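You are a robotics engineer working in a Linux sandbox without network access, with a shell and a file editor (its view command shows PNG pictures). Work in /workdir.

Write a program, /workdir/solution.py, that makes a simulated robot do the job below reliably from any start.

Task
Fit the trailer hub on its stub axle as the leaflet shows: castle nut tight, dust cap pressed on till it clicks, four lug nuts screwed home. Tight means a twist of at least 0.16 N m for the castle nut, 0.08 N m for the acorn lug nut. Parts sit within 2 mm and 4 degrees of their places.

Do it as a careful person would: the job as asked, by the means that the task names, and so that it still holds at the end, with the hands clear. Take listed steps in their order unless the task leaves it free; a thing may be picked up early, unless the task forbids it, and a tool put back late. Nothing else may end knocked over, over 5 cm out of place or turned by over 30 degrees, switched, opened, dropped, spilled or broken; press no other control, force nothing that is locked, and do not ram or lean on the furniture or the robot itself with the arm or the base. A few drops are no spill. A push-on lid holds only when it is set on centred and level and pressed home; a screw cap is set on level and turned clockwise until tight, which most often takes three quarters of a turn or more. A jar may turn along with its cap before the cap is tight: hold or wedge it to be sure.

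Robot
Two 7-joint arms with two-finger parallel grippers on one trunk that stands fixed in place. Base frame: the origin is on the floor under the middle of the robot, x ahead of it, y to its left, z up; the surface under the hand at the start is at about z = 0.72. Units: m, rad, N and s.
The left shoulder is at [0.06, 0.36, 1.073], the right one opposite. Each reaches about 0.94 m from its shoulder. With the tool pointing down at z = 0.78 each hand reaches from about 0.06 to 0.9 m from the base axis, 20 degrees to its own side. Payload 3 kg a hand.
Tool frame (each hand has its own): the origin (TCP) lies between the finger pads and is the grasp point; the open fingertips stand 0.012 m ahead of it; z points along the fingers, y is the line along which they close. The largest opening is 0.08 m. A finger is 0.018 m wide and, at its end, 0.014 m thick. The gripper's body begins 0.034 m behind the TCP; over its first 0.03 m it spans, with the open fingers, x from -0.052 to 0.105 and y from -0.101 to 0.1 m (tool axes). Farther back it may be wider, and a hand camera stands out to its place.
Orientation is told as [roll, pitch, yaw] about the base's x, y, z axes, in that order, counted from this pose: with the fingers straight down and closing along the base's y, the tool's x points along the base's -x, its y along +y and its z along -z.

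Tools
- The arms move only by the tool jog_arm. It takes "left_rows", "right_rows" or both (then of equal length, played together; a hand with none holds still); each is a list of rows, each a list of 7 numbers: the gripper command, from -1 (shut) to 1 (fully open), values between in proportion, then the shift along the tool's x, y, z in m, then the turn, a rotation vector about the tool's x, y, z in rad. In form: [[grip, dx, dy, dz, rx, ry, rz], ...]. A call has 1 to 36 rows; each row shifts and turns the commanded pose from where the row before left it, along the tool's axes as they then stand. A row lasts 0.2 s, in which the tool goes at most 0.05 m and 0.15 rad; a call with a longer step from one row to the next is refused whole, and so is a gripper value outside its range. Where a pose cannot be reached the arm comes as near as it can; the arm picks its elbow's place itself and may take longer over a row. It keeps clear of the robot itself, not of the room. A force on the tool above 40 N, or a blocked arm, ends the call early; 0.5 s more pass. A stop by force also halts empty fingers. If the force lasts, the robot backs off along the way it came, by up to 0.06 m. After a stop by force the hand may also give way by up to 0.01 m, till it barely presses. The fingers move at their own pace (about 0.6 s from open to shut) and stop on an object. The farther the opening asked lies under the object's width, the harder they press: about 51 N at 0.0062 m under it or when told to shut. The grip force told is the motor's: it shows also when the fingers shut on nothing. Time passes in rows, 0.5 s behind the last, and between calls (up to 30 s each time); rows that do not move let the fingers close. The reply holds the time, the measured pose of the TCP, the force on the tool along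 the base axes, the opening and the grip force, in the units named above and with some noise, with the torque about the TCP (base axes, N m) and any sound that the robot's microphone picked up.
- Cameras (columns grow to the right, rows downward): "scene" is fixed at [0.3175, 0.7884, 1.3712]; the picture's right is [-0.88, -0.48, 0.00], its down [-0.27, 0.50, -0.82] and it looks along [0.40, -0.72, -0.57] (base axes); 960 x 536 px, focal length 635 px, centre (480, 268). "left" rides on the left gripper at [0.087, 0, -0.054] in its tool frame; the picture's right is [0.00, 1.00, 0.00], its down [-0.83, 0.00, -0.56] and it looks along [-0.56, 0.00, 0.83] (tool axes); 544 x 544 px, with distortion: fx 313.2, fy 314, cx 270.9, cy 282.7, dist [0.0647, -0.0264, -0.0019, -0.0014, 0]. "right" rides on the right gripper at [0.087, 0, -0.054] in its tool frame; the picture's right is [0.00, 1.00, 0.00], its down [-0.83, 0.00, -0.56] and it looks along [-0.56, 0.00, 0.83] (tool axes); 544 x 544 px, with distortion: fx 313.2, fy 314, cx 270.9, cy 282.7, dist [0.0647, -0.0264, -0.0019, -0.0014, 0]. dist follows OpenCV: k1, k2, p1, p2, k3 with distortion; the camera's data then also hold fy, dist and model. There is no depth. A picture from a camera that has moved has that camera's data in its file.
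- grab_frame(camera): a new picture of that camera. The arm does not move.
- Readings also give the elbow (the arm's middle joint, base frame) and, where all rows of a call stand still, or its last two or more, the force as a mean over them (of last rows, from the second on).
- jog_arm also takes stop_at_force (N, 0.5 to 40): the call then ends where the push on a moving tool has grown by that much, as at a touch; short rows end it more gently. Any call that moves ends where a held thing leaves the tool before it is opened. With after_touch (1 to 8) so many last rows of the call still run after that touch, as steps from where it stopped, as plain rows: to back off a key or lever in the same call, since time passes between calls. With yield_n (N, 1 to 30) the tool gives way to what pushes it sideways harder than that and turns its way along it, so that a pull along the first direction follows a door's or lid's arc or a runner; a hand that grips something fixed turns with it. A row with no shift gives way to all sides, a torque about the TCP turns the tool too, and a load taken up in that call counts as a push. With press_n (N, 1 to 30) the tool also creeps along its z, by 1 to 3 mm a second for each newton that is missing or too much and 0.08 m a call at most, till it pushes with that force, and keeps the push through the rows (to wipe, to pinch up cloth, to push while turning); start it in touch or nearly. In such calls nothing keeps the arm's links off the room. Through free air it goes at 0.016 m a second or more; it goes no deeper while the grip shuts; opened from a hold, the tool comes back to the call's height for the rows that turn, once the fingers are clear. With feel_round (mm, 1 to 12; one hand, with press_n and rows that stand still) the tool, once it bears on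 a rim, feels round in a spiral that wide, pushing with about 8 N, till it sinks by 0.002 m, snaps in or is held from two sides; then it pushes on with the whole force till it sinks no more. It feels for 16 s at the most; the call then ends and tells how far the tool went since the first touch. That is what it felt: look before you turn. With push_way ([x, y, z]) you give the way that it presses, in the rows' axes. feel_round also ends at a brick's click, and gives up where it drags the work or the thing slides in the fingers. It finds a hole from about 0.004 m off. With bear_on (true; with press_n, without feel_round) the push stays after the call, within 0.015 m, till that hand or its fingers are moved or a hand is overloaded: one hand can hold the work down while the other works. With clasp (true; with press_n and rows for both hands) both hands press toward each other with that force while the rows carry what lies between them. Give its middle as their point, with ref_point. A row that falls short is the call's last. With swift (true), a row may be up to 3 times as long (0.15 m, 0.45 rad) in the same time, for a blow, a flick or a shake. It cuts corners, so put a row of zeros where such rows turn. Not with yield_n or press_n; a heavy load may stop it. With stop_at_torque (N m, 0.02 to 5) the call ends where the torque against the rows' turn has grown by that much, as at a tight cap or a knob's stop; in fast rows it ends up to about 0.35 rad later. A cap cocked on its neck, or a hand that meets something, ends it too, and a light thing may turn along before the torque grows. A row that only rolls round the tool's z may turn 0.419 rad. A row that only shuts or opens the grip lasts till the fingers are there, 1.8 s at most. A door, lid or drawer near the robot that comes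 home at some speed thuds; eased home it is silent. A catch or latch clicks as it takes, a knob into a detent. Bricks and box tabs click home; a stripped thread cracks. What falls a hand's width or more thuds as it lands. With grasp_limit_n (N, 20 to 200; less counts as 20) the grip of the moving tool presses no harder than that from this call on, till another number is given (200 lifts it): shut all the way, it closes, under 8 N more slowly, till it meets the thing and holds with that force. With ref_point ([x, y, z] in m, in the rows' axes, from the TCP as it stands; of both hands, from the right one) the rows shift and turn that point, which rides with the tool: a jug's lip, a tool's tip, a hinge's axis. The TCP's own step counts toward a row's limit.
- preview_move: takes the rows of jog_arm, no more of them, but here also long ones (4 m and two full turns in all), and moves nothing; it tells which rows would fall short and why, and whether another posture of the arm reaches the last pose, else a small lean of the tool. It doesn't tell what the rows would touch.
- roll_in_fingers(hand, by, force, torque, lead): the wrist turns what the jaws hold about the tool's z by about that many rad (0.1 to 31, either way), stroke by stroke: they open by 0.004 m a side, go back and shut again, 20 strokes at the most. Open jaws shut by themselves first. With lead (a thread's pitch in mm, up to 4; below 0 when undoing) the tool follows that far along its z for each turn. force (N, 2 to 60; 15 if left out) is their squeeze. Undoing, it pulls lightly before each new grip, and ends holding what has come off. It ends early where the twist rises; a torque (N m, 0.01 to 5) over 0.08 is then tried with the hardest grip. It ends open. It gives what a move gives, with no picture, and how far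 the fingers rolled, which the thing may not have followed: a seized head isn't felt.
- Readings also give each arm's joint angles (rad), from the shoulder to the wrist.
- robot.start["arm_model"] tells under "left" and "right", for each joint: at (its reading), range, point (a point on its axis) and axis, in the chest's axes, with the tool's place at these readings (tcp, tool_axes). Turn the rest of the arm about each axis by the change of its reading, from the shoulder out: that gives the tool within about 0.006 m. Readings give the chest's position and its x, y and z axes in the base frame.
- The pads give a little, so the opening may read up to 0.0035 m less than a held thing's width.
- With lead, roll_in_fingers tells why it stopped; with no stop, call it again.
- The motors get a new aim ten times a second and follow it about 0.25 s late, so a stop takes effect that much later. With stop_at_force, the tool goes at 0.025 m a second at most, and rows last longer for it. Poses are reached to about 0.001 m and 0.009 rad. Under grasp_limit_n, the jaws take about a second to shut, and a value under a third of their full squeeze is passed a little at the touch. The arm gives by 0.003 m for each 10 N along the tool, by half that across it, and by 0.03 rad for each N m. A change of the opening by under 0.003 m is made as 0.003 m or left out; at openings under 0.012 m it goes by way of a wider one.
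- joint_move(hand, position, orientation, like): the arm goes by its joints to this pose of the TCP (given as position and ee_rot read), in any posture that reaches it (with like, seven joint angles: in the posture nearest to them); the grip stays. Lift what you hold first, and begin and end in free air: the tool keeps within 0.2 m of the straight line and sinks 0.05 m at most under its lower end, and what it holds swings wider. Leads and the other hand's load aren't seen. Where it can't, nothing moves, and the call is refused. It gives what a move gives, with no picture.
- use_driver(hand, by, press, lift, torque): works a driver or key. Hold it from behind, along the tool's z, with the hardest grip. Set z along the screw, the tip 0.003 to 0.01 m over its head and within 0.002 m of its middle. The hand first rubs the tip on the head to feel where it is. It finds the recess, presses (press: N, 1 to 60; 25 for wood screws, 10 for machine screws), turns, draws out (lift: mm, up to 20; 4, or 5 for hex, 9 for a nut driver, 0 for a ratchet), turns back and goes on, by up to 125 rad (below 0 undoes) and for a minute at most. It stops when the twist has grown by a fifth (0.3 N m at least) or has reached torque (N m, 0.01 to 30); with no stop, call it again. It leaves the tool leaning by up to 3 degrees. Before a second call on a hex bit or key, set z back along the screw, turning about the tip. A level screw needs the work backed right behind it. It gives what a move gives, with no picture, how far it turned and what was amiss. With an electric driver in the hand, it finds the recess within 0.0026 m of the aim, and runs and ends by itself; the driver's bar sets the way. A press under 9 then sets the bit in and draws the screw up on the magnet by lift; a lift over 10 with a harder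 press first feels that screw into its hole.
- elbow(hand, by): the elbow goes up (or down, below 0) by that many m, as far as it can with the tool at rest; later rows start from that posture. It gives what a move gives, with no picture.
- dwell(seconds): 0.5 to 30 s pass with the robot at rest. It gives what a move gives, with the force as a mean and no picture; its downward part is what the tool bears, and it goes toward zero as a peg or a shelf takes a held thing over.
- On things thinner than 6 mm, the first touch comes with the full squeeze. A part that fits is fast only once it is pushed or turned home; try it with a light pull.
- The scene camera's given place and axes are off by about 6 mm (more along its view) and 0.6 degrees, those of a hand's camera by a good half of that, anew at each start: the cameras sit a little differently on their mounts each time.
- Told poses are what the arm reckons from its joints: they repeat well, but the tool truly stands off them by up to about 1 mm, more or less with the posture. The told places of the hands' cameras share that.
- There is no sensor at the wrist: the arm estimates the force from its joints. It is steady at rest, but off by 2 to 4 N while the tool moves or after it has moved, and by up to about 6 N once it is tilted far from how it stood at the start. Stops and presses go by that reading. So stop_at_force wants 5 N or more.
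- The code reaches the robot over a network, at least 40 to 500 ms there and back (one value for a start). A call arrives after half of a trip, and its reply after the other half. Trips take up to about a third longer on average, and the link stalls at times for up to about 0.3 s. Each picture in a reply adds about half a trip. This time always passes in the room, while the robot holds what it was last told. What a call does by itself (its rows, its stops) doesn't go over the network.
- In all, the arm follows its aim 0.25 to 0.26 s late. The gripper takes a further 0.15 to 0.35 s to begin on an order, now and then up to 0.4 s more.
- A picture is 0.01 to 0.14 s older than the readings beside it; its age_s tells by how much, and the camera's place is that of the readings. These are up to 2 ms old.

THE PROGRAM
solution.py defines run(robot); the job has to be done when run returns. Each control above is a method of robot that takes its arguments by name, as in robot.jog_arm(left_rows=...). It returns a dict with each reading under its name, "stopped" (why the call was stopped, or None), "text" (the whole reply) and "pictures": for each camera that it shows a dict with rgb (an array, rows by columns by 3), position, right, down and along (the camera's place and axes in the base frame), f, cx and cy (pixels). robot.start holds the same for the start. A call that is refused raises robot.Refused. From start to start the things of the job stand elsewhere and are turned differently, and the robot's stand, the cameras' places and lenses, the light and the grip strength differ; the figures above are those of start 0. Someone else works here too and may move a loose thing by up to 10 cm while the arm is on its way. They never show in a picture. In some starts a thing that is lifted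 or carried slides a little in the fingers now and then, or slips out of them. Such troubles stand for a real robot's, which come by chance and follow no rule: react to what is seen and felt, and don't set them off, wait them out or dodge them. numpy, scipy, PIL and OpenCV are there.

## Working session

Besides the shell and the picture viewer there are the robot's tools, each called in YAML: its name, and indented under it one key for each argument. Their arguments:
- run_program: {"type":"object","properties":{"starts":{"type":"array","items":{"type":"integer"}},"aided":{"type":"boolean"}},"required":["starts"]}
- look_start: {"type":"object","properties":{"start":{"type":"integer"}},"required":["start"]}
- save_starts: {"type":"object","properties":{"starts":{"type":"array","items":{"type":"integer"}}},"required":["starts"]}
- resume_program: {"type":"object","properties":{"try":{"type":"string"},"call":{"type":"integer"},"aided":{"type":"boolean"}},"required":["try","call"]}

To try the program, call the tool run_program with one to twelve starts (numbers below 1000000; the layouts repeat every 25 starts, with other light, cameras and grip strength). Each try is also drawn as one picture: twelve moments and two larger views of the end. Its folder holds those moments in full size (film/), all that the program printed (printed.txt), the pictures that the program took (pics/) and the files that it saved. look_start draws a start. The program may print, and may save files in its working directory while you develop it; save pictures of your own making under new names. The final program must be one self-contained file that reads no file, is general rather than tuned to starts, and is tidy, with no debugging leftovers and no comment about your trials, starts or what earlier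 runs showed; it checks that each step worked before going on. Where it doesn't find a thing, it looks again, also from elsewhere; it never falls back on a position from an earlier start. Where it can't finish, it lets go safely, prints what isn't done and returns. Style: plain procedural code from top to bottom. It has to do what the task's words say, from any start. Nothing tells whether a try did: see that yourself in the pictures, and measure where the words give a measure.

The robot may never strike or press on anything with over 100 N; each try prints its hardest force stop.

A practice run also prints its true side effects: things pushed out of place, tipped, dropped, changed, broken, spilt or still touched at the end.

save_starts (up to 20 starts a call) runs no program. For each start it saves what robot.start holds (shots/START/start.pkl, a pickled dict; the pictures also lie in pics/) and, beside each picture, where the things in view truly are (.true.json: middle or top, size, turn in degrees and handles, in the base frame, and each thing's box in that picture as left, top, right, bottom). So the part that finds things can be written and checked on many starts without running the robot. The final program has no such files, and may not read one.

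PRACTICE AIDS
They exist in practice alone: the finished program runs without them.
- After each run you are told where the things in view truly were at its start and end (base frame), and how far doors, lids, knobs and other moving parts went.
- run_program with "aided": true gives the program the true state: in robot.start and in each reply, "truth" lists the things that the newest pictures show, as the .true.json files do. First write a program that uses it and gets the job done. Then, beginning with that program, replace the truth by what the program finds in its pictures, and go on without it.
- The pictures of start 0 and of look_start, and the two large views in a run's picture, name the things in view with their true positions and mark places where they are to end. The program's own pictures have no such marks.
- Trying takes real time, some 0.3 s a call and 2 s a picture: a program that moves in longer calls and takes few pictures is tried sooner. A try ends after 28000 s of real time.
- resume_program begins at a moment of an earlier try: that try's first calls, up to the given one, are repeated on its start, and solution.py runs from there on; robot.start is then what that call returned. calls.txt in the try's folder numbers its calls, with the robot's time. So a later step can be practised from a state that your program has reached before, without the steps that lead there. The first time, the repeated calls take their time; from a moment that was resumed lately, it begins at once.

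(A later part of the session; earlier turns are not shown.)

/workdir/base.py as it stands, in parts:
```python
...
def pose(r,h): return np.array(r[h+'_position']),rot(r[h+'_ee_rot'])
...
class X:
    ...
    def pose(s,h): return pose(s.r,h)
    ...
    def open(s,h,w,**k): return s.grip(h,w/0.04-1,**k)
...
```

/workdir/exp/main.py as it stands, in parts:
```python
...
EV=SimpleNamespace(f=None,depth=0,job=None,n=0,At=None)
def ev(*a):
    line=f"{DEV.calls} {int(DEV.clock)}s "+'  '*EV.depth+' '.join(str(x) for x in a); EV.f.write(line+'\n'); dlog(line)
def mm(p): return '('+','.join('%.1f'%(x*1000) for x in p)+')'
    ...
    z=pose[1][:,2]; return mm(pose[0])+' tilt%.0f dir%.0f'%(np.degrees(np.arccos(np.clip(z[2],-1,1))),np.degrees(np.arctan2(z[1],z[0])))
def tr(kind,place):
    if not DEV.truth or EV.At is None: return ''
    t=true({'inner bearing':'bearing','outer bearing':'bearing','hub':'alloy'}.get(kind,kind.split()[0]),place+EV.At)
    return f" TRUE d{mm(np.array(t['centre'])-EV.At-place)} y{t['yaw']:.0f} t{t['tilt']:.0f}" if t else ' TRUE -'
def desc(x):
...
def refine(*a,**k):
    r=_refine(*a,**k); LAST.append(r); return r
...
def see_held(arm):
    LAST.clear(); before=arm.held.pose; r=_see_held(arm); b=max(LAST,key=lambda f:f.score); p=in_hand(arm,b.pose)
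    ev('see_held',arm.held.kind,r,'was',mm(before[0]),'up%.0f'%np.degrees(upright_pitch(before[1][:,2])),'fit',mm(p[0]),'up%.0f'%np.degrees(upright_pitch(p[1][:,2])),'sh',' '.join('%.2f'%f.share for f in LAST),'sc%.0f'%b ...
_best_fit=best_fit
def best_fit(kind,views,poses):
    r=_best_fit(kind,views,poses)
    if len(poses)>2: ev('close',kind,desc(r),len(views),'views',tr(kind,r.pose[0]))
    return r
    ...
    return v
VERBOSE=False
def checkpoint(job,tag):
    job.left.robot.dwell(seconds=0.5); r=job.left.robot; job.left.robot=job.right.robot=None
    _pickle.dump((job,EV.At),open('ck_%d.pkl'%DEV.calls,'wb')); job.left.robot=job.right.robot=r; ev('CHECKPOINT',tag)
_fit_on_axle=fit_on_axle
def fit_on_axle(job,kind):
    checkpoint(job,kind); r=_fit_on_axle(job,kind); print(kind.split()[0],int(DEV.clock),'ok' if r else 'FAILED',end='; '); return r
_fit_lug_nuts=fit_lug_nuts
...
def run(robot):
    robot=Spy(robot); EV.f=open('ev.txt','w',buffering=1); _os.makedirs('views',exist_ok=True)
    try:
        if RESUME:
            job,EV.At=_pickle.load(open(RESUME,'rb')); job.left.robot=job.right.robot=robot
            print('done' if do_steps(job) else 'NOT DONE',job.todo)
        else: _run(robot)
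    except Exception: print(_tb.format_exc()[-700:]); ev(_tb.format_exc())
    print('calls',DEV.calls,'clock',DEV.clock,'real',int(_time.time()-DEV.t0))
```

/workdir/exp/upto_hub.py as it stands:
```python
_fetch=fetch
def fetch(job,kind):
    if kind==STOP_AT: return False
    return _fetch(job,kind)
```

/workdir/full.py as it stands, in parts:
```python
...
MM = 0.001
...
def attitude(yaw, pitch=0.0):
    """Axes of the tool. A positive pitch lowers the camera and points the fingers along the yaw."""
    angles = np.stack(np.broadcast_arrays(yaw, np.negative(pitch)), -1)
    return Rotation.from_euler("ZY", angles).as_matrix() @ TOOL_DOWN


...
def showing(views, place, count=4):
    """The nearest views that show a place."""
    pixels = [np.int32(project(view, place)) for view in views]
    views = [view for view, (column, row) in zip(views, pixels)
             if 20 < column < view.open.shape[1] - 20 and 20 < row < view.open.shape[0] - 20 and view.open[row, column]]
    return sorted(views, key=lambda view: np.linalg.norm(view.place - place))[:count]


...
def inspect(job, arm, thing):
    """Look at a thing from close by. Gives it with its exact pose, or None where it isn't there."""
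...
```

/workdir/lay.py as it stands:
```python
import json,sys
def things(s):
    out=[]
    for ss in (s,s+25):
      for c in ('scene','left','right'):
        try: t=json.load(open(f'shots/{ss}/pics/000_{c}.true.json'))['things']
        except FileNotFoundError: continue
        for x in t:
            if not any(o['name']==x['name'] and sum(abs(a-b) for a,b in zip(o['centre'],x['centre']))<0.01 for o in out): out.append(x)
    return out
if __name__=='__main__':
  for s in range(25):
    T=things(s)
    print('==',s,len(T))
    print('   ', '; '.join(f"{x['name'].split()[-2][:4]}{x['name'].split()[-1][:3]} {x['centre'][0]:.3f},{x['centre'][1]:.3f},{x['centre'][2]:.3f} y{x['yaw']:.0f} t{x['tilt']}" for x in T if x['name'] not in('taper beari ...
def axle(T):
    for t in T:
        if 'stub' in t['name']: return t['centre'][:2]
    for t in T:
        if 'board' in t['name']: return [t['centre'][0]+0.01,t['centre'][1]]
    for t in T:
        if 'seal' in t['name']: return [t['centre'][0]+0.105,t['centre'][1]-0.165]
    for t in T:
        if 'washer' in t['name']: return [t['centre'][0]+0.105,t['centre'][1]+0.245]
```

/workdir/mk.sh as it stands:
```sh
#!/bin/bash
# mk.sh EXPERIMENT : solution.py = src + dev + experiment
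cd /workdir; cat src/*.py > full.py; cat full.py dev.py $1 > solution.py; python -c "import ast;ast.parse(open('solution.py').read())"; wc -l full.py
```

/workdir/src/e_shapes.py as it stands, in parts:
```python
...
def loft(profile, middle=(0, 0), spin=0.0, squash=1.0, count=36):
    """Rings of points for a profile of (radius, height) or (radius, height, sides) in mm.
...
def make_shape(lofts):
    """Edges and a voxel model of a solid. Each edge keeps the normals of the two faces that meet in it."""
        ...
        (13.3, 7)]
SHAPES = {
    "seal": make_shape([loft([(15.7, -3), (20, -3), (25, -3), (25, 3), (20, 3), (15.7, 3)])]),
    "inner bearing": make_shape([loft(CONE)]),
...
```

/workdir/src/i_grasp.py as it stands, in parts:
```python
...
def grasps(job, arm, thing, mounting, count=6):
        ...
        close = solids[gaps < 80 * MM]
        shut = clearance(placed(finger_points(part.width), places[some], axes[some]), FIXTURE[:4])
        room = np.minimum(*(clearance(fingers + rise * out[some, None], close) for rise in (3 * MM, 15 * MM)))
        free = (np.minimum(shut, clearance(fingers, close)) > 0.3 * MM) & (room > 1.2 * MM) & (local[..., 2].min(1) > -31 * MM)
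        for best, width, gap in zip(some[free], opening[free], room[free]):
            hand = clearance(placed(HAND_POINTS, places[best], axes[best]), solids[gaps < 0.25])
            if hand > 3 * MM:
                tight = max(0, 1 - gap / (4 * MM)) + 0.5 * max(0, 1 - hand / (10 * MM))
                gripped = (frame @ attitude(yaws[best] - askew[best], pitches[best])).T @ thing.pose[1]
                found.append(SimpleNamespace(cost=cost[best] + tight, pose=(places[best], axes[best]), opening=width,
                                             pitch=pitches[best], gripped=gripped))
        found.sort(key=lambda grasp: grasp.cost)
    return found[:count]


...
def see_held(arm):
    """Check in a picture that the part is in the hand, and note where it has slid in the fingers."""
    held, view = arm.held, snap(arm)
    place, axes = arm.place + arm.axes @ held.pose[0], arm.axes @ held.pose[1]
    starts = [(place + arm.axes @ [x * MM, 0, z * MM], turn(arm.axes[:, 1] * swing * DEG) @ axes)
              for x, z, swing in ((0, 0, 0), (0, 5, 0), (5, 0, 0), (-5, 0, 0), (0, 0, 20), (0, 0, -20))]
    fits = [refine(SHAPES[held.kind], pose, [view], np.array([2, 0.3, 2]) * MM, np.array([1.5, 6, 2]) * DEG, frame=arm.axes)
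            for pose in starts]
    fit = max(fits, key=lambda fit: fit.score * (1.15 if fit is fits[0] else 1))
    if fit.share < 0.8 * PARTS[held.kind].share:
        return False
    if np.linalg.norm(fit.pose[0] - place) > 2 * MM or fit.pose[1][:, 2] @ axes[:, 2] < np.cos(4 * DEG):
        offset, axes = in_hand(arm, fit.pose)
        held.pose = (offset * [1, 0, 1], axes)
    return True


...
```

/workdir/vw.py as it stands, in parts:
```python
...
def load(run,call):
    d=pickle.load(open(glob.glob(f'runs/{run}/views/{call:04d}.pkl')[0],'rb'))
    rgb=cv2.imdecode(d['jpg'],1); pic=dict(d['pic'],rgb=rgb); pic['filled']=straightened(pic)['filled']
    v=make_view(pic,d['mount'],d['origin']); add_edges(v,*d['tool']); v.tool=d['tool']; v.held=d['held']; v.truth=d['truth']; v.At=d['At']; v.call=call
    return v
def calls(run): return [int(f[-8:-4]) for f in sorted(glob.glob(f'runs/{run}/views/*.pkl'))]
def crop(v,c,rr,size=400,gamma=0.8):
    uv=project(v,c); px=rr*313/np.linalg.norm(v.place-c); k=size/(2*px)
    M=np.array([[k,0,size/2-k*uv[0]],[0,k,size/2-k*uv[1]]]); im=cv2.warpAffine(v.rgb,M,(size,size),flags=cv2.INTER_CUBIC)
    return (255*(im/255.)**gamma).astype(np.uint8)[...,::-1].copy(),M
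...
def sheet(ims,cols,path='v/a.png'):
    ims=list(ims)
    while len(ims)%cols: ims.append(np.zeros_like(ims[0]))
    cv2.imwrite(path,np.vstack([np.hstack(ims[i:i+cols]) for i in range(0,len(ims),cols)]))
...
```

```bash
cd /workdir && python - <<'EOF'
p='src/e_shapes.py'; s=open(p).read()
s=s.replace('''SHAPES = {
    "seal": make_shape([loft([(15.7, -3), (20, -3), (25, -3), (25, 3), (20, 3), (15.7, 3)])]),''','''SEAL = loft([(15.7, -3), (20, -3), (25, -3), (25, 3), (20, 3), (15.7, 3)])
SQUEEZED_SEAL = make_shape([SEAL * [1.08, 0.92, 1]])
SHAPES = {
    "seal": make_shape([SEAL]),''')
open(p,'w').write(s)
p='src/i_grasp.py'; s=open(p).read()
s=s.replace('''    fits = [refine(SHAPES[held.kind], pose, [view],''','''    shape = SQUEEZED_SEAL if held.kind == "seal" else SHAPES[held.kind]
    fits = [refine(shape, pose, [view],''')
s=s.replace('''                gripped = (frame @ attitude(yaws[best] - askew[best], pitches[best])).T @ thing.pose[1]
''','''                spin = 0 if kind == "seal" else yaws[best] - askew[best]
                gripped = (frame @ attitude(spin, pitches[best])).T @ thing.pose[1]
''')
open(p,'w').write(s)
p='exp/main.py'; s=open(p).read()
s=s.replace("VERBOSE=False\n","""VERBOSE=False
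_search=search; EV.searches=0; MAX_SEARCHES=3
def search(job,near=None,views=()):
    EV.searches+=near is None
    if EV.searches>MAX_SEARCHES: raise RuntimeError('too many searches')
    return _search(job,near,views)
""")
s=s.replace("if len(poses)>2: ev(","if len(poses)>2 or poses[0] is INSP[0]: ev(")
s=s.replace("_best_fit=best_fit","INSP=[None]; _inspect=inspect\ndef inspect(job,arm,thing):\n    INSP[0]=thing.pose; return _inspect(job,arm,thing)\n_best_fit=best_fit")
s=s.replace("def tr(kind,place):","def tr(kind,place,arm=None):")
s=s.replace("    return f\" TRUE d{mm","    if t and arm: return f\" TRUE in hand {mm((np.array(t['centre'])-EV.At-arm.place)@arm.axes)} t{t['tilt']:.0f}\"\n    return f\" TRUE d{mm")
s=s.replace("tr(arm.held.kind,arm.place+arm.axes@arm.held.pose[0])","tr(arm.held.kind,arm.place+arm.axes@arm.held.pose[0],arm)")
s=s.replace("except Exception: print(_tb.format_exc()[-700:])","except Exception: print(_tb.format_exc()[-300:])")
open(p,'w').write(s)
EOF
cat exp/main.py exp/upto_hub.py > exp/cur.py; echo "STOP_AT='lug nut'; MAX_SEARCHES=2" >> exp/cur.py; ./mk.sh exp/cur.py
```

```text
1410 full.py
```

run_program:
  starts: [1,7,13,5]
  aided: true

```text
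start 1: the program ran to its end; ended at 277 s after 162 calls; force stops 1, the hardest at 40 N; side effects: none; picture: runs/017_start1/film.png
truly, at the start (base frame, m): grease seal middle [0.66, 0.185, 0.743], turned -90.0 degrees; taper bearing middle [0.66, 0.265, 0.747], turned -90.0 degrees; taper bearing middle [0.66, -0.145, 0.747], turned -90.0 degrees; alloy trailer hub middle [0.855, 0.219, 0.77], turned 17.0 degrees; spindle washer middle [0.66, -0.225, 0.741], turned -90.0 degrees; castle nut middle [0.578, -0.348, 0.734], turned -49.0 degrees; dust cap middle [0.785, -0.283, 0.75], turned -105.0 degrees; acorn lug nut middle [0.56, 0.018, 0.73], turned -164.0 degrees; acorn lug nut middle [0.609, -0.21, 0.742], turned -30.0 degrees; acorn lug nut middle [0.592, -0.121, 0.742], turned 0.0 degrees; acorn lug nut middle [0.898, -0.229, 0.742], turned 91.0 degrees
truly, at the end (base frame, m): grease seal middle [0.765, 0.02, 0.765], turned -30.0 degrees; taper bearing middle [0.767, 0.02, 0.843], turned -77.0 degrees; taper bearing middle [0.66, -0.145, 0.747], turned -90.0 degrees; spindle washer middle [0.66, -0.225, 0.741], turned -90.0 degrees; castle nut middle [0.578, -0.348, 0.734], turned -49.0 degrees; dust cap middle [0.785, -0.283, 0.75], turned -105.0 degrees; acorn lug nut middle [0.609, -0.21, 0.742], turned -30.0 degrees; acorn lug nut middle [0.592, -0.121, 0.742], turned 0.0 degrees
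seal 192 ok; inner 270 FAILED; Not done: inner bearing, hub, outer bearing, washer, castle nut, dust cap, lug nut, lug nut, lug nut, lug nut
calls 162 clock 276.4 real 284

start 7: the program ran to its end; ended at 192 s after 140 calls; force stops 0; side effects: none; picture: runs/017_start7/film.png
truly, at the start (base frame, m): grease seal middle [0.66, 0.285, 0.743], turned -90.0 degrees; taper bearing middle [0.66, 0.365, 0.747], turned -90.0 degrees; taper bearing middle [0.66, -0.045, 0.747], turned -90.0 degrees; alloy trailer hub middle [0.832, 0.388, 0.77], turned 69.0 degrees; spindle washer middle [0.66, -0.125, 0.741], turned -90.0 degrees; castle nut middle [0.787, -0.262, 0.727], turned -111.0 degrees; dust cap middle [0.671, -0.208, 0.75], turned -87.0 degrees; acorn lug nut middle [0.827, -0.196, 0.742], turned -110.0 degrees; acorn lug nut middle [0.599, -0.119, 0.742], turned 90.0 degrees; acorn lug nut middle [0.72, 0.237, 0.742], turned -50.0 degrees; acorn lug nut middle [0.715, 0.005, 0.742], turned -27.0 degrees; stub axle middle [0.765, 0.12, 0.795], turned -90.0 degrees; trailer hub board middle [0.755, 0.12, 0.734], turned -90.0 degrees
truly, at the end (base frame, m): grease seal middle [0.765, 0.12, 0.765], turned -31.0 degrees; taper bearing middle [0.767, 0.12, 0.843], turned -45.0 degrees; taper bearing middle [0.66, -0.045, 0.747], turned -90.0 degrees; alloy trailer hub middle [0.832, 0.388, 0.77], turned 69.0 degrees; spindle washer middle [0.66, -0.125, 0.741], turned -90.0 degrees; castle nut middle [0.787, -0.262, 0.727], turned -111.0 degrees; dust cap middle [0.671, -0.208, 0.75], turned -87.0 degrees; acorn lug nut middle [0.827, -0.196, 0.742], turned -110.0 degrees; acorn lug nut middle [0.599, -0.119, 0.742], turned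 90.0 degrees; acorn lug nut middle [0.72, 0.237, 0.742], turned -50.0 degrees; acorn lug nut middle [0.715, 0.005, 0.742], turned -27.0 degrees
seal 152 ok; inner 187 FAILED; Not done: inner bearing, hub, outer bearing, washer, castle nut, dust cap, lug nut, lug nut, lug nut, lug nut
calls 140 clock 192.2 real 217

start 13: the program ran to its end; ended at 235 s after 160 calls; force stops 0; side effects: none; picture: runs/017_start13/film.png
truly, at the start (base frame, m): grease seal middle [0.66, 0.285, 0.743], turned -90.0 degrees; taper bearing middle [0.66, 0.365, 0.747], turned -90.0 degrees; taper bearing middle [0.66, -0.045, 0.747], turned -90.0 degrees; alloy trailer hub middle [0.776, 0.379, 0.77], turned 113.0 degrees; spindle washer middle [0.66, -0.125, 0.741], turned -90.0 degrees; castle nut middle [0.695, -0.257, 0.734], turned -30.0 degrees; dust cap middle [0.786, -0.134, 0.75], turned -73.0 degrees; acorn lug nut middle [0.871, 0.071, 0.742], turned 107.0 degrees; acorn lug nut middle [0.613, 0.137, 0.742], turned -166.0 degrees; acorn lug nut middle [0.799, -0.259, 0.731], turned -64.0 degrees; acorn lug nut middle [0.568, -0.251, 0.73], turned 25.0 degrees
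truly, at the end (base frame, m): grease seal middle [0.765, 0.12, 0.765], turned -55.0 degrees; taper bearing middle [0.766, 0.12, 0.842], turned -55.0 degrees; taper bearing middle [0.66, -0.045, 0.747], turned -90.0 degrees; spindle washer middle [0.66, -0.125, 0.741], turned -90.0 degrees; castle nut middle [0.695, -0.257, 0.734], turned -30.0 degrees; dust cap middle [0.786, -0.134, 0.75], turned -73.0 degrees; acorn lug nut middle [0.613, 0.211, 0.742], turned 119.0 degrees; acorn lug nut middle [0.613, 0.137, 0.742], turned -166.0 degrees; acorn lug nut middle [0.799, -0.259, 0.731], turned -64.0 degrees; acorn lug nut middle [0.568, -0.251, 0.73], turned 25.0 degrees
seal 194 ok; inner 229 FAILED; Not done: inner bearing, hub, outer bearing, washer, castle nut, dust cap, lug nut, lug nut, lug nut, lug nut
calls 160 clock 235.0 real 256

start 5: the program ran to its end; ended at 678 s after 492 calls; force stops 0; side effects: none; picture: runs/017_start5/film.png
truly, at the start (base frame, m): grease seal middle [0.66, 0.335, 0.743], turned -90.0 degrees; taper bearing middle [0.66, 0.415, 0.747], turned -90.0 degrees; taper bearing middle [0.66, 0.005, 0.747], turned -90.0 degrees; alloy trailer hub middle [0.787, 0.359, 0.77], turned -48.0 degrees; spindle washer middle [0.66, -0.075, 0.741], turned -90.0 degrees; castle nut middle [0.895, -0.093, 0.739], turned 89.0 degrees; dust cap middle [0.601, 0.107, 0.75], turned 30.0 degrees; acorn lug nut middle [0.715, -0.116, 0.742], turned 1.0 degrees; acorn lug nut middle [0.685, -0.171, 0.742], turned 146.0 degrees; acorn lug nut middle [0.87, 0.014, 0.742], turned -131.0 degrees; acorn lug nut middle [0.604, -0.12, 0.742], turned -161.0 degrees
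truly, at the end (base frame, m): taper bearing middle [0.764, 0.17, 0.835], turned -11.0 degrees; alloy trailer hub middle [0.764, 0.17, 0.801], turned 0.0 degrees; spindle washer middle [0.763, 0.171, 0.844], turned -8.0 degrees; castle nut middle [0.894, -0.092, 0.739], turned 89.0 degrees; dust cap middle [0.6, 0.107, 0.75], turned 31.0 degrees; acorn lug nut middle [0.715, -0.116, 0.742], turned 1.0 degrees; acorn lug nut middle [0.684, -0.171, 0.742], turned 146.0 degrees; acorn lug nut middle [0.87, 0.014, 0.742], turned -131.0 degrees; acorn lug nut middle [0.603, -0.121, 0.742], turned -160.0 degrees
seal 165 ok; inner 206 ok; hub 247 ok; outer 287 ok; washer 330 ok; castle 670 FAILED; Not done: castle nut, dust cap, lug nut, lug nut, lug nut, lug nut
calls 492 clock 678.0 real 663
```

```bash
cd /workdir; for s in 1 7 13; do echo == $s; sed -n '/CHECKPOINT inner/,$p' runs/017_start$s/ev.txt | grep -v 'carry_out\|fetch\|inspect' | cut -c1-200; done; echo == 5; sed -n '/CHECKPOINT seal/,$p' runs/017_start5/ev.txt | grep -v 'carry_out  = \|fetch\|inspect' | cut -c1-200 | head -90
```

```text
== 1
111 194s CHECKPOINT inner bearing
111 194s > fit_on_axle  inner bearing
120 205s         close inner bearing fit[(-105.8,245.1,14.3) tilt1 dir141 sh0.51 sc1167] 3 views  TRUE d(0.8,-0.1,0.7) y-90 t0
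120 205s       > pick_up  L inner bearing(-105.8,245.1,15.0) tilt0 dir141 TRUE d(0.8,-0.1,0.0) y-90 t0 [grasp[(-105.8,245.1,15.0) pitch-10 o61 c0.01] x6]
126 218s       < pick_up  = True 
126 218s   > thread_on_spindle  L
126 218s     < bring_over  L (0.0,0.0,143.0) 0.0000 = False 
126 218s   < thread_on_spindle  = False 
126 218s   > recover  L
126 218s     > set_down  L
129 222s       stop l (-55.0,313.3,13.1) goal (-55.7,311.3,0.1) F [ 0.8 -0.5  1.7] w44.1 stopped in row 4 (left hand): the force on the tool passed i 
131 225s     < set_down  = True 
131 225s   < recover  = None 
140 239s         close inner bearing fit[(-54.6,312.0,5.9) tilt0 dir-118 sh0.50 sc1172] 3 views  TRUE d(0.6,-0.0,1.1) y-90 t0
140 239s       > pick_up  L inner bearing(-54.6,312.0,7.0) tilt0 dir-118 TRUE d(0.6,-0.0,-0.0) y-90 t0 [grasp[(-54.6,312.0,13.0) pitch0 o61 c0.39] x6]
146 251s       < pick_up  = True 
146 251s   > thread_on_spindle  L
148 255s       see_held inner bearing True was (0.5,-0.0,5.8) up0 fit (1.3,-0.1,10.9) up-0 sh 0.40 0.40 0.40 0.39 0.04 0.40 sc356 w42.5  TRUE in hand (0.3,-0.2,10.2) t0
150 257s       see_held inner bearing True was (1.3,-0.0,10.9) up-0 fit (0.8,-0.2,10.5) up-1 sh 0.40 0.39 0.40 0.40 0.39 0.40 sc345 w42.5  TRUE in hand (0.5,-0.1,9.8) t1
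150 257s     < bring_over  L (0.0,0.0,143.0) 0.0000 = True 
150 257s     < lowest_height  L = 0.0830 
152 261s       stop l (2.4,0.3,124.7) goal (1.3,0.0,94.0) F [-0.7 -0.4  1.7] w42.5 stopped in row 4 (left hand): the force on the tool changed  
152 261s     < lower_onto L 0.1330 0.0830 # = True 
154 264s   < thread_on_spindle  = True 
160 270s   upright inner bearing fit[(0.2,0.6,30.2) tilt1 dir126 sh0.26 sc267] yaw2 2 views  TRUE d(1.8,-0.6,80.8) y-77 t14
160 270s < fit_on_axle  = False 
== 7
111 153s CHECKPOINT inner bearing
111 153s > fit_on_axle  inner bearing
120 164s         close inner bearing fit[(-105.4,245.3,13.8) tilt1 dir-34 sh0.41 sc958] 3 views  TRUE d(0.4,-0.3,1.2) y-90 t0
120 164s       > pick_up  L inner bearing(-105.4,245.3,15.0) tilt0 dir-34 TRUE d(0.4,-0.3,0.0) y-90 t0 [grasp[(-105.4,245.3,15.0) pitch0 o61 c0.01] x6]
126 173s       < pick_up  = True 
126 173s   > thread_on_spindle  L
128 176s       see_held inner bearing True was (0.1,-0.0,-0.3) up-0 fit (0.4,0.4,-0.1) up-0 sh 0.26 0.26 0.26 0.26 0.24 0.26 sc203 w42.9  TRUE in hand (-0.6,-0.1,0.0) t0
128 176s     < bring_over  L (0.0,0.0,143.0) 0.0000 = True 
128 176s     < lowest_height  L = 0.0945 
130 179s       stop l (1.6,0.7,113.6) goal (0.1,0.0,93.9) F [-0.2 -1.4  0.4] w42.9 stopped in row 4 (left hand): the force on the tool changed  
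130 179s     < lower_onto L 0.1330 0.0945 # = True 
132 182s   < thread_on_spindle  = True 
138 187s   upright inner bearing fit[(-0.5,0.3,30.4) tilt1 dir149 sh0.24 sc235] yaw-1 2 views  TRUE d(2.5,-0.3,80.6) y-45 t14
138 187s < fit_on_axle  = False 
== 13
131 196s CHECKPOINT inner bearing
131 196s > fit_on_axle  inner bearing
140 206s         close inner bearing fit[(-105.8,244.8,13.1) tilt3 dir78 sh0.41 sc901] 3 views  TRUE d(0.8,0.2,1.9) y-90 t0
140 206s       > pick_up  L inner bearing(-105.8,244.8,15.0) tilt0 dir78 TRUE d(0.8,0.2,0.0) y-90 t0 [grasp[(-105.8,244.8,15.0) pitch0 o61 c0.02] x6]
146 216s       < pick_up  = True 
146 216s   > thread_on_spindle  L
148 219s       see_held inner bearing True was (-0.2,-0.0,-0.4) up-0 fit (1.2,-0.1,0.5) up-1 sh 0.28 0.28 0.28 0.28 0.05 0.28 sc210 w44.0  TRUE in hand (0.0,-0.4,-1.1) t0
148 219s     < bring_over  L (0.0,0.0,143.0) 0.0000 = True 
148 219s     < lowest_height  L = 0.0935 
150 223s       stop l (0.5,0.5,113.1) goal (-0.2,0.0,93.8) F [-0.2  2.6 -1. ] w43.7 stopped in row 4 (left hand): the force on the tool changed  
150 223s     < lower_onto L 0.1330 0.0935 # = True 
152 225s   < thread_on_spindle  = True 
158 229s   upright inner bearing fit[(0.2,-0.3,29.4) tilt2 dir153 sh0.25 sc247] yaw-1 2 views  TRUE d(0.8,0.3,80.6) y-55 t14
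158 229s < fit_on_axle  = False 
== 5
81 128s CHECKPOINT seal
81 128s > fit_on_axle  seal
81 128s     > carry_out  plan[seal (-105.0,165.1,11.0) L m=True c=0.02]
90 137s         close seal fit[(-104.9,165.4,10.1) tilt1 dir122 sh0.50 sc1139] 3 views  TRUE d(-0.1,-0.4,0.9) y-90 t0
90 137s     > carry_out  plan[seal (-104.9,165.4,11.0) L m=True c=0.01]
90 137s       > pick_up  L seal(-104.9,165.4,11.0) tilt0 dir122 TRUE d(-0.1,-0.4,0.0) y-90 t0 [grasp[(-104.9,165.4,14.0) pitch0 o66 c0.01] x6]
96 149s         stop l (-106.1,165.0,31.3) goal (-104.9,165.4,54.0) F [ 1.   1.5 -0.8] w44.3 stopped in row 3 (left hand): the held thing left the tool;  
97 149s         see_held seal True was (-0.6,0.0,3.2) up-0 fit (-1.2,0.9,6.4) up2 sh 0.29 0.38 0.34 0.26 0.25 0.23 sc325 w44.3  TRUE in hand (-0.8,0.7,5.3) t2
98 151s       < pick_up  = True 
98 151s   > thread_on_spindle  L
100 154s       see_held seal True was (-1.2,0.0,6.4) up2 fit (-1.3,0.4,6.8) up2 sh 0.35 0.35 0.35 0.35 0.33 0.35 sc300 w44.3  TRUE in hand (-0.5,-0.1,5.4) t3
100 154s     < bring_over  L (0.0,0.0,139.0) 0.0000 = True 
100 154s     < lowest_height  L = 0.0875 
102 158s     < lower_onto L 0.1290 0.0875 # = True 
104 161s   < thread_on_spindle  = True 
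110 165s   upright seal fit[(0.4,0.3,32.4) tilt0 dir-170 sh0.39 sc499] yaw-3 2 views  TRUE d(-0.4,-0.3,0.6) y-47 t0
110 165s < fit_on_axle  = True 
111 167s CHECKPOINT inner bearing
111 167s > fit_on_axle  inner bearing
111 167s     > carry_out  plan[inner bearing (-104.8,245.1,15.0) L m=True c=0.02]
120 180s         close inner bearing fit[(-105.1,245.2,13.3) tilt1 dir114 sh0.43 sc1047] 3 views  TRUE d(0.1,-0.2,1.7) y-90 t0
120 180s     > carry_out  plan[inner bearing (-105.1,245.2,15.0) L m=True c=0.02]
120 180s       > pick_up  L inner bearing(-105.1,245.2,15.0) tilt0 dir114 TRUE d(0.1,-0.2,0.0) y-90 t0 [grasp[(-105.1,245.2,15.0) pitch0 o61 c0.02] x6]
126 190s       < pick_up  = True 
126 190s   > thread_on_spindle  L
128 194s       see_held inner bearing True was (-0.4,0.0,-0.3) up-0 fit (0.6,-0.1,1.3) up-1 sh 0.28 0.30 0.29 0.30 0.05 0.28 sc246 w42.8  TRUE in hand (-0.1,-0.5,0.7) t0
128 194s     < bring_over  L (0.0,0.0,143.0) 0.0000 = True 
128 194s     < lowest_height  L = 0.0940 
130 198s     < lower_onto L 0.1330 0.0940 # = True 
132 201s   < thread_on_spindle  = True 
138 206s   upright inner bearing fit[(0.2,0.1,43.0) tilt1 dir150 sh0.33 sc412] yaw1 2 views  TRUE d(-0.2,-0.1,1.0) y-45 t0
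138 206s < fit_on_axle  = True 
139 207s CHECKPOINT hub
139 207s > fit_on_axle  hub
139 207s     > carry_out  plan[hub (21.8,189.5,38.0) L m=True c=0.02]
148 220s         close hub fit[(21.8,189.4,36.9) tilt0 dir-72 sh0.41 sc2320] 3 views  TRUE d(0.2,-0.4,1.1) y-48 t0
148 220s     > carry_out  plan[hub (21.8,189.4,38.0) L m=True c=0.01]
148 220s       > pick_up  L hub(21.8,189.4,38.0) tilt0 dir-72 TRUE d(0.2,-0.4,-0.0) y-48 t0 [grasp[(21.8,189.4,65.0) pitch0 o76 c0.01] x6]
154 231s       < pick_up  = True 
154 231s   > thread_on_spindle  L
156 233s       see_held hub True was (0.2,0.0,26.4) up-0 fit (0.2,0.4,27.7) up-0 sh 0.26 0.26 0.26 0.26 0.26 0.25 sc582 w58.0  TRUE in hand (-0.6,0.5,26.2) t0
156 233s     < bring_over  L (0.0,0.0,174.0) 0.0000 = True 
156 233s     < lowest_height  L = 0.0670 
158 240s     < lower_onto L 0.1640 0.0670 # = True 
160 243s   < thread_on_spindle  = True 
166 247s   upright hub fit[(0.1,-0.1,69.1) tilt0 dir-49 sh0.44 sc1491] yaw0 2 views  TRUE d(-0.1,0.1,-0.1) y0 t0
166 247s < fit_on_axle  = True 
167 249s CHECKPOINT outer bearing
167 249s > fit_on_axle  outer bearing
167 249s     > carry_out  plan[outer bearing (-104.9,-165.0,15.0) L m=True c=0.01]
176 262s         close outer bearing fit[(-104.5,-164.9,12.9) tilt0 dir93 sh0.47 sc1282] 3 views  TRUE d(-0.5,-0.1,2.1) y-90 t180
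176 262s     > carry_out  plan[outer bearing (-104.5,-164.9,15.0) L m=True c=0.01]
176 262s       > pick_up  L outer bearing(-104.5,-164.9,15.0) tilt0 dir93 TRUE d(-0.5,-0.1,0.0) y-90 t180 [grasp[(-104.5,-164.9,25.0) pitch-10 o61 c0.01] x6]
182 272s       < pick_up  = True 
182 272s   > thread_on_spindle  L
184 276s       see_held outer bearing True was (-1.7,0.0,9.4) up-10 fit (-0.7,0.3,10.7) up-11 sh 0.38 0.38 0.38 0.38 0.36 0.38 sc405 w43.6  TRUE in hand (-1.6,0.1,9.2) t180
184 276s     < bring_over  L (0.0,0.0,143.0) 0.0000 = True 
184 276s     < lowest_height  L = 0.1125 
186 279s     < lower_onto L 0.1330 0.1125 # = True 
188 282s   < thread_on_spindle  = True 
194 287s   upright outer bearing fit[(0.3,0.1,102.1) tilt1 dir157 sh0.43 sc608] yaw4 2 views  TRUE d(-0.3,-0.1,0.9) y-11 t180
194 287s < fit_on_axle  = True 
195 289s CHECKPOINT washer
195 289s > fit_on_axle  washer
195 289s     > carry_out  plan[washer (-105.3,-245.3,9.5) L m=True c=0.01]
204 302s         close washer fit[(-104.5,-244.7,7.4) tilt1 dir74 sh0.50 sc640] 3 views  TRUE d(-0.5,-0.3,1.6) y-90 t0
204 302s     > carry_out  plan[washer (-104.5,-244.7,9.5) L m=True c=0.01]
204 302s       > pick_up  L washer(-104.5,-244.7,9.5) tilt0 dir74 TRUE d(-0.5,-0.3,-0.5) y-90 t0 [grasp[(-104.5,-244.7,17.8) pitch-10 o54 c0.01] x6]
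210 314s       < pick_up  = True 
210 314s   > thread_on_spindle  L
212 318s       see_held washer True was (-1.6,-0.0,6.3) up-10 fit (-0.4,-0.0,7.6) up-11 sh 0.41 0.40 0.41 0.41 0.39 0.41 sc212 w36.7  TRUE in hand (-1.8,-0.3,7.1) t0
212 318s     < bring_over  L (0.0,0.0,137.5) 0.0000 = True 
212 318s     < lowest_height  L = 0.1180 
214 321s     < lower_onto L 0.1275 0.1180 # = True 
216 323s   < thread_on_spindle  = True 
222 330s   upright washer fit[(-1.5,0.6,111.4) tilt1 dir-176 sh0.32 sc225] yaw0 2 views  TRUE d(1.5,0.4,0.6) y-8 t0
222 330s < fit_on_axle  = True 
223 331s CHECKPOINT castle nut
223 331s > fit_on_axle  castle nut
223 331s     > search  None []
263 382s       found castle nut(-106.8,244.3,3.4) tilt0 dir126 TRUE d(236.8,-507.3,3.6) y89 t0
263 382s       lacking [] 12 views
263 382s     < search  = None cpu5
263 382s     > carry_out  plan[castle nut (-106.8,244.3,3.4) L m=True c=0.29]
272 396s         close castle nut fit[(-106.8,246.7,5.6) tilt8 dir66 sh0.14 sc103] 3 views  TRUE d(236.8,-509.7,1.4) y89 t0
272 396s       > search  (-106.8,244.3,3.4) []
284 409s         found castle nut(-106.4,164.1,7.5) tilt0 dir5 TRUE d(236.4,-427.1,-0.5) y89 t0
284 409s         lacking [] 4 views
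284 409s       < search  = None 
284 409s     > carry_out  plan[castle nut (-106.4,164.1,7.5) L m=True c=0.69]
```

```bash
cd /workdir && for a in "5 99 102" "5 124 130" "5 155 158" "5 183 186" "5 211 214" "7 124 132" "13 147 150" "1 124 126"; do set -- $a; echo == $a; grep -v '^#' runs/017_start$1/log.txt | sed -n "$2,$3p" | grep jog | sed 's/ q\[[^]]*\]//' | cut -c1-330; done; python vw.py 0,0,110,40 017_start7:135,138 017_start13:155,158 017_start1:157,160
```

```text
== 5 99 102
99 154.1 jog_arm l n=12  p[0.7647, 0.1704, 0.8774] r[0.002, -0.036, 0.002] F[1.2, 1.7, 0.0] T[-0.33, 0.16, -0.17] w0.0443 g1.1  
101 155.4 jog_arm l n=1  p[0.7646, 0.1706, 0.8773] r[0.002, -0.038, 0.002] F[1.5, 1.4, -0.3] T[-0.26, 0.14, -0.13] w0.0443 g0.9  
102 158.1 jog_arm l n=6 {'stop_at_force': 6} p[0.764, 0.1707, 0.8257] r[0.002, -0.038, 0.002] F[1.9, 0.6, 0.2] T[-0.14, 0.27, -0.08] w0.0482 g18.1  
== 5 124 130
124 187.7 jog_arm l n=4 {'stop_at_force': 7} p[0.6592, 0.415, 0.7467] r[-0.002, 0.002, -0.819] F[1.3, -0.3, 0.0] T[-0.02, 0.1, -0.16] w0.0612 g0.0  
125 189.1 jog_arm l n=1 {'grasp_limit_n': 45} p[0.6591, 0.415, 0.7467] r[-0.002, 0.002, -0.819] F[1.1, -0.4, -0.1] T[-0.03, 0.09, -0.17] w0.0428 g44.4  
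126 190.8 jog_arm l n=5  p[0.6596, 0.4149, 0.7861] r[-0.004, 0.004, -0.819] F[1.7, 0.9, -0.8] T[-0.2, 0.27, -0.14] w0.0428 g44.1  
127 194.3 jog_arm l n=14  p[0.7643, 0.1698, 0.8747] r[0.0, 0.0, -0.002] F[1.3, 2.2, -0.5] T[-0.25, 0.18, -0.07] w0.0428 g43.8  
129 195.6 jog_arm l n=1  p[0.7643, 0.1698, 0.8742] r[0.0, 0.0, -0.002] F[1.2, 2.1, -1.2] T[-0.29, 0.15, -0.09] w0.0428 g44.0  
130 198.2 jog_arm l n=5 {'stop_at_force': 6} p[0.7652, 0.1705, 0.826] r[-0.002, -0.002, -0.002] F[3.4, 1.3, -0.4] T[-0.26, 0.06, -0.12] w0.0428 g44.0  
== 5 155 158
155 233.9 jog_arm l n=11  p[0.7648, 0.1698, 0.9312] r[0.002, 0.002, -0.002] F[1.0, 0.8, -6.7] T[-0.15, 0.11, -0.13] w0.058 g51.0  
157 235.3 jog_arm l n=1  p[0.7653, 0.1701, 0.9316] r[0.0, 0.002, 0.003] F[0.4, 0.8, -6.7] T[-0.22, 0.08, -0.09] w0.058 g50.9  
158 240.1 jog_arm l n=11 {'stop_at_force': 6} p[0.7654, 0.1701, 0.8279] r[0.002, 0.002, 0.003] F[-0.8, 1.8, -3.5] T[-0.04, 0.0, -0.11] w0.058 g50.8  
== 5 183 186
183 276.5 jog_arm l n=15  p[0.7644, 0.1703, 0.8843] r[-0.005, 0.171, -0.001] F[1.8, 1.4, -0.7] T[-0.13, 0.03, -0.11] w0.0436 g28.1  
185 277.8 jog_arm l n=1  p[0.7645, 0.1702, 0.8844] r[-0.003, 0.169, -0.003] F[1.7, 1.9, -0.8] T[-0.2, 0.03, -0.07] w0.0436 g28.5  
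186 279.7 jog_arm l n=4 {'stop_at_force': 6} p[0.7649, 0.1706, 0.8539] r[-0.003, 0.169, -0.003] F[0.9, 1.0, -0.7] T[-0.22, 0.1, 0.0] w0.0432 g28.6  
== 5 211 214
211 318.5 jog_arm l n=17  p[0.7649, 0.1716, 0.8753] r[-0.002, 0.175, -0.005] F[1.2, 0.7, 0.5] T[-0.1, -0.02, 0.01] w0.0367 g17.6  
213 319.8 jog_arm l n=1  p[0.7647, 0.1713, 0.875] r[-0.004, 0.175, 0.003] F[1.3, 0.8, 0.4] T[-0.18, 0.01, -0.01] w0.0367 g17.4  
214 321.2 jog_arm l n=2 {'stop_at_force': 6} p[0.7646, 0.1713, 0.8562] r[-0.002, 0.175, 0.003] F[1.4, 1.5, -0.2] T[0.0, -0.01, 0.07] w0.0367 g17.5  
== 7 124 132
124 169.9 jog_arm l n=4 {'stop_at_force': 7} p[0.6608, 0.3657, 0.747] r[-0.004, -0.004, -0.839] F[1.3, 0.4, 0.1] T[-0.05, 0.08, -0.07] w0.0612 g0.0  
125 171.6 jog_arm l n=1 {'grasp_limit_n': 45} p[0.6609, 0.3657, 0.7467] r[-0.004, -0.003, -0.838] F[1.5, 0.5, 0.1] T[-0.06, 0.09, -0.06] w0.0429 g42.9  
126 173.2 jog_arm l n=5  p[0.6614, 0.3656, 0.7868] r[-0.004, -0.003, -0.838] F[0.7, 0.2, -1.2] T[-0.06, 0.12, -0.11] w0.0429 g42.7  
127 176.5 jog_arm l n=14  p[0.7674, 0.1203, 0.875] r[-0.004, -0.005, -0.002] F[1.1, -1.1, 0.2] T[-0.05, 0.17, 0.03] w0.0429 g43.7  
129 177.6 jog_arm l n=1  p[0.7673, 0.1206, 0.8746] r[-0.002, -0.004, -0.002] F[1.0, -1.1, -0.1] T[-0.03, 0.15, 0.03] w0.0429 g42.9  
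130 179.7 jog_arm l n=5 {'stop_at_force': 6} p[0.7676, 0.1209, 0.8456] r[-0.002, -0.004, -0.002] F[-0.2, -1.4, 0.4] T[-0.15, -0.17, -0.03] w0.0429 g41.7 stopped in row 4 (left hand): the force on the tool changed by as much as was asked; the commanded pose now lies on the row's line, as far along as the tool got 
131 180.9 jog_arm l n=1  p[0.7673, 0.1206, 0.8466] r[-0.002, -0.005, -0.002] F[0.2, -0.7, 1.1] T[-0.18, -0.13, -0.02] w0.054 g0.1  
132 182.2 jog_arm l n=4  p[0.7676, 0.1209, 0.903] r[-0.002, -0.005, -0.002] F[0.7, -0.3, -0.7] T[-0.05, 0.02, 0.02] w0.054 g0.0  
== 13 147 150
147 219.9 jog_arm l n=14  p[0.767, 0.1206, 0.8739] r[-0.004, 0.002, 0.004] F[0.2, 2.6, -1.8] T[-0.31, -0.1, -0.02] w0.044 g46.9  
149 221.0 jog_arm l n=1  p[0.7669, 0.121, 0.8736] r[-0.002, 0.004, 0.004] F[0.3, 2.3, -0.9] T[-0.27, -0.07, -0.04] w0.044 g46.5  
150 223.2 jog_arm l n=5 {'stop_at_force': 6} p[0.7665, 0.1207, 0.8451] r[-0.002, 0.004, 0.004] F[-0.2, 2.6, -1.0] T[-0.16, -0.07, -0.14] w0.0437 g47.1 stopped in row 4 (left hand): the force on the tool changed by as much as was asked; the commanded pose now lies on the row's line, as far along as the tool got 
== 1 124 126
124 214.4 jog_arm l n=4 {'stop_at_force': 7} p[0.6604, 0.2687, 0.7475] r[-0.002, 0.173, -1.043] F[0.7, 1.3, 2.5] T[-0.16, 0.14, 0.08] w0.0609 g0.0  
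125 216.3 jog_arm l n=1 {'grasp_limit_n': 45} p[0.6598, 0.2685, 0.7471] r[-0.002, 0.173, -1.043] F[0.6, -0.2, 2.6] T[-0.02, 0.05, 0.04] w0.0441 g45.9  
126 218.2 jog_arm l n=5  p[0.6604, 0.269, 0.7865] r[-0.003, 0.173, -1.045] F[1.2, 1.0, 1.0] T[-0.07, 0.16, 0.13] w0.0441 g46.1  
```

View /workdir/v/a.png

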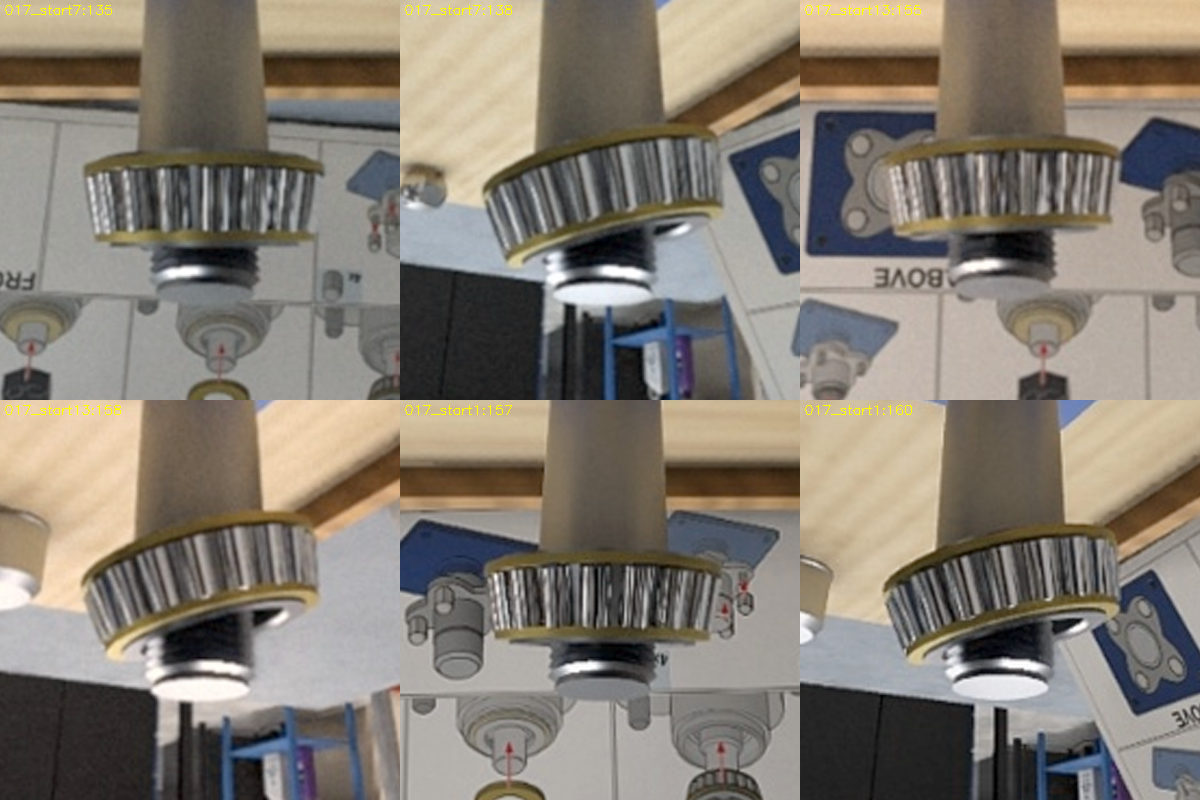

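```bash
cd /workdir && export OMP_NUM_THREADS=1 OPENBLAS_NUM_THREADS=1; python - <<'EOF'
import lay,numpy as np,collections
c=collections.defaultdict(list)
for s in range(25):
    a=lay.axle(lay.things(s)); c[tuple(np.round(a,3))].append(s)
for k,v in sorted(c.items()): print(k,round(np.hypot(k[0]-.06,k[1]-.36),3),v)
from vw import *
for r in ('017_start1','017_start5','017_start7','017_start13'):
    cs=calls(r)
    for c in (cs[8],cs[-1],cs[13]):
        d=pickle.load(open(f'runs/{r}/views/{c:04d}.pkl','rb')); print(r,c,(d['origin']-d['At'])*1000,d['mount'][:3]*1000,np.degrees(d['mount'][3:]))
EOF
grep -n 'found\|lacking' runs/017_start5/ev.txt | head -12 | cut -c1-150
python - <<'EOF'
from vw import *
r='017_start5'; V=[load(r,c) for c in calls(r) if c<=80]
p=np.array([130,-263,7.5])*MM; ims=[]
for v in showing(V,p,8):
    im,M=crop(v,p,0.04,300); cv2.putText(im,'%d %.2f'%(v.call,np.linalg.norm(v.place-p)),(4,14),0,0.45,(0,255,255),1); ims.append(im)
sheet(ims,4)
EOF
```

```text
(np.float64(0.765), np.float64(0.02)) 0.783 [1, 9, 11, 14, 18]
(np.float64(0.765), np.float64(0.07)) 0.762 [2, 10]
(np.float64(0.765), np.float64(0.12)) 0.745 [7, 12, 13, 15, 16, 19, 20, 21, 24]
(np.float64(0.765), np.float64(0.17)) 0.73 [0, 5, 6, 8, 17, 23]
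(np.float64(0.765), np.float64(0.22)) 0.719 [4]
(np.float64(0.815), np.float64(0.12)) 0.792 [3]
(np.float64(0.815), np.float64(0.17)) 0.779 [22]
017_start1 31 [0.29 0.85 0.  ] [0. 0. 0.] [0. 0. 0.]
017_start1 160 [0.2  1.43 0.  ] [ 2.34 -2.   -5.04] [-0.46  0.2   0.3 ]
017_start1 48 [0.29 0.85 0.  ] [-1.3   1.08  4.44] [ 0.1  -0.06  0.03]
017_start5 31 [ 1.25 -0.25  0.  ] [0. 0. 0.] [0. 0. 0.]
017_start5 490 [0.39 0.32 0.  ] [ 0.06 -0.07  3.57] [-0.36  0.   -0.29]
017_start5 48 [ 1.25 -0.25  0.  ] [ 1.78 -2.71 -0.68] [ 0.09  0.13 -0.35]
017_start7 31 [1.75 0.11 0.  ] [0. 0. 0.] [0. 0. 0.]
017_start7 138 [0.96 0.23 0.  ] [-2.84 -4.11  2.64] [-0.3   0.09 -0.11]
017_start7 48 [1.75 0.11 0.  ] [-1.78  1.48 -3.2 ] [ 0.14  0.57 -0.24]
017_start13 31 [-0.03 -0.55  0.  ] [0. 0. 0.] [0. 0. 0.]
017_start13 158 [0.96 0.19 0.  ] [-0.5  -5.82 -4.54] [-0.23  0.29 -0.05]
017_start13 48 [-0.03 -0.55  0.  ] [0.38 1.08 5.13] [0.03 0.09 0.02]
4:80 104s   found seal(-105.0,165.1,11.0) tilt0 dir135 TRUE d(-0.0,-0.1,0.0) y-90 t0
5:80 104s   found inner bearing(-104.8,245.1,15.0) tilt0 dir96 TRUE d(-0.2,-0.1,0.0) y-90 t0
6:80 104s   found outer bearing(-104.9,-165.0,15.0) tilt0 dir110 TRUE d(-0.1,0.0,0.0) y-90 t180
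7:80 104s   found washer(-105.3,-245.3,9.5) tilt0 dir137 TRUE d(0.3,0.3,-0.5) y-90 t0
8:80 104s   found hub(21.8,189.5,38.0) tilt0 dir2 TRUE d(0.2,-0.5,-0.0) y-48 t0
9:80 104s   found dust cap(-164.0,-62.8,17.5) tilt0 dir154 TRUE d(-0.0,-0.2,0.5) y30 t0
10:80 104s   found lug nut(106.0,-156.0,9.7) tilt90 dir138 TRUE d(-1.0,0.0,0.3) y-131 t90
11:80 104s   found lug nut(-50.0,-285.8,9.7) tilt90 dir-88 TRUE d(-0.0,-0.2,0.3) y1 t90
12:80 104s   found lug nut(-80.6,-341.8,9.7) tilt90 dir56 TRUE d(0.6,0.8,0.3) y146 t90
13:80 104s   found lug nut(-161.4,-291.5,9.7) tilt90 dir110 TRUE d(0.4,1.5,0.3) y-161 t90
14:80 104s   lacking ['castle nut'] 24 views
129:263 382s       found castle nut(-106.8,244.3,3.4) tilt0 dir126 TRUE d(236.8,-507.3,3.6) y89 t0
```

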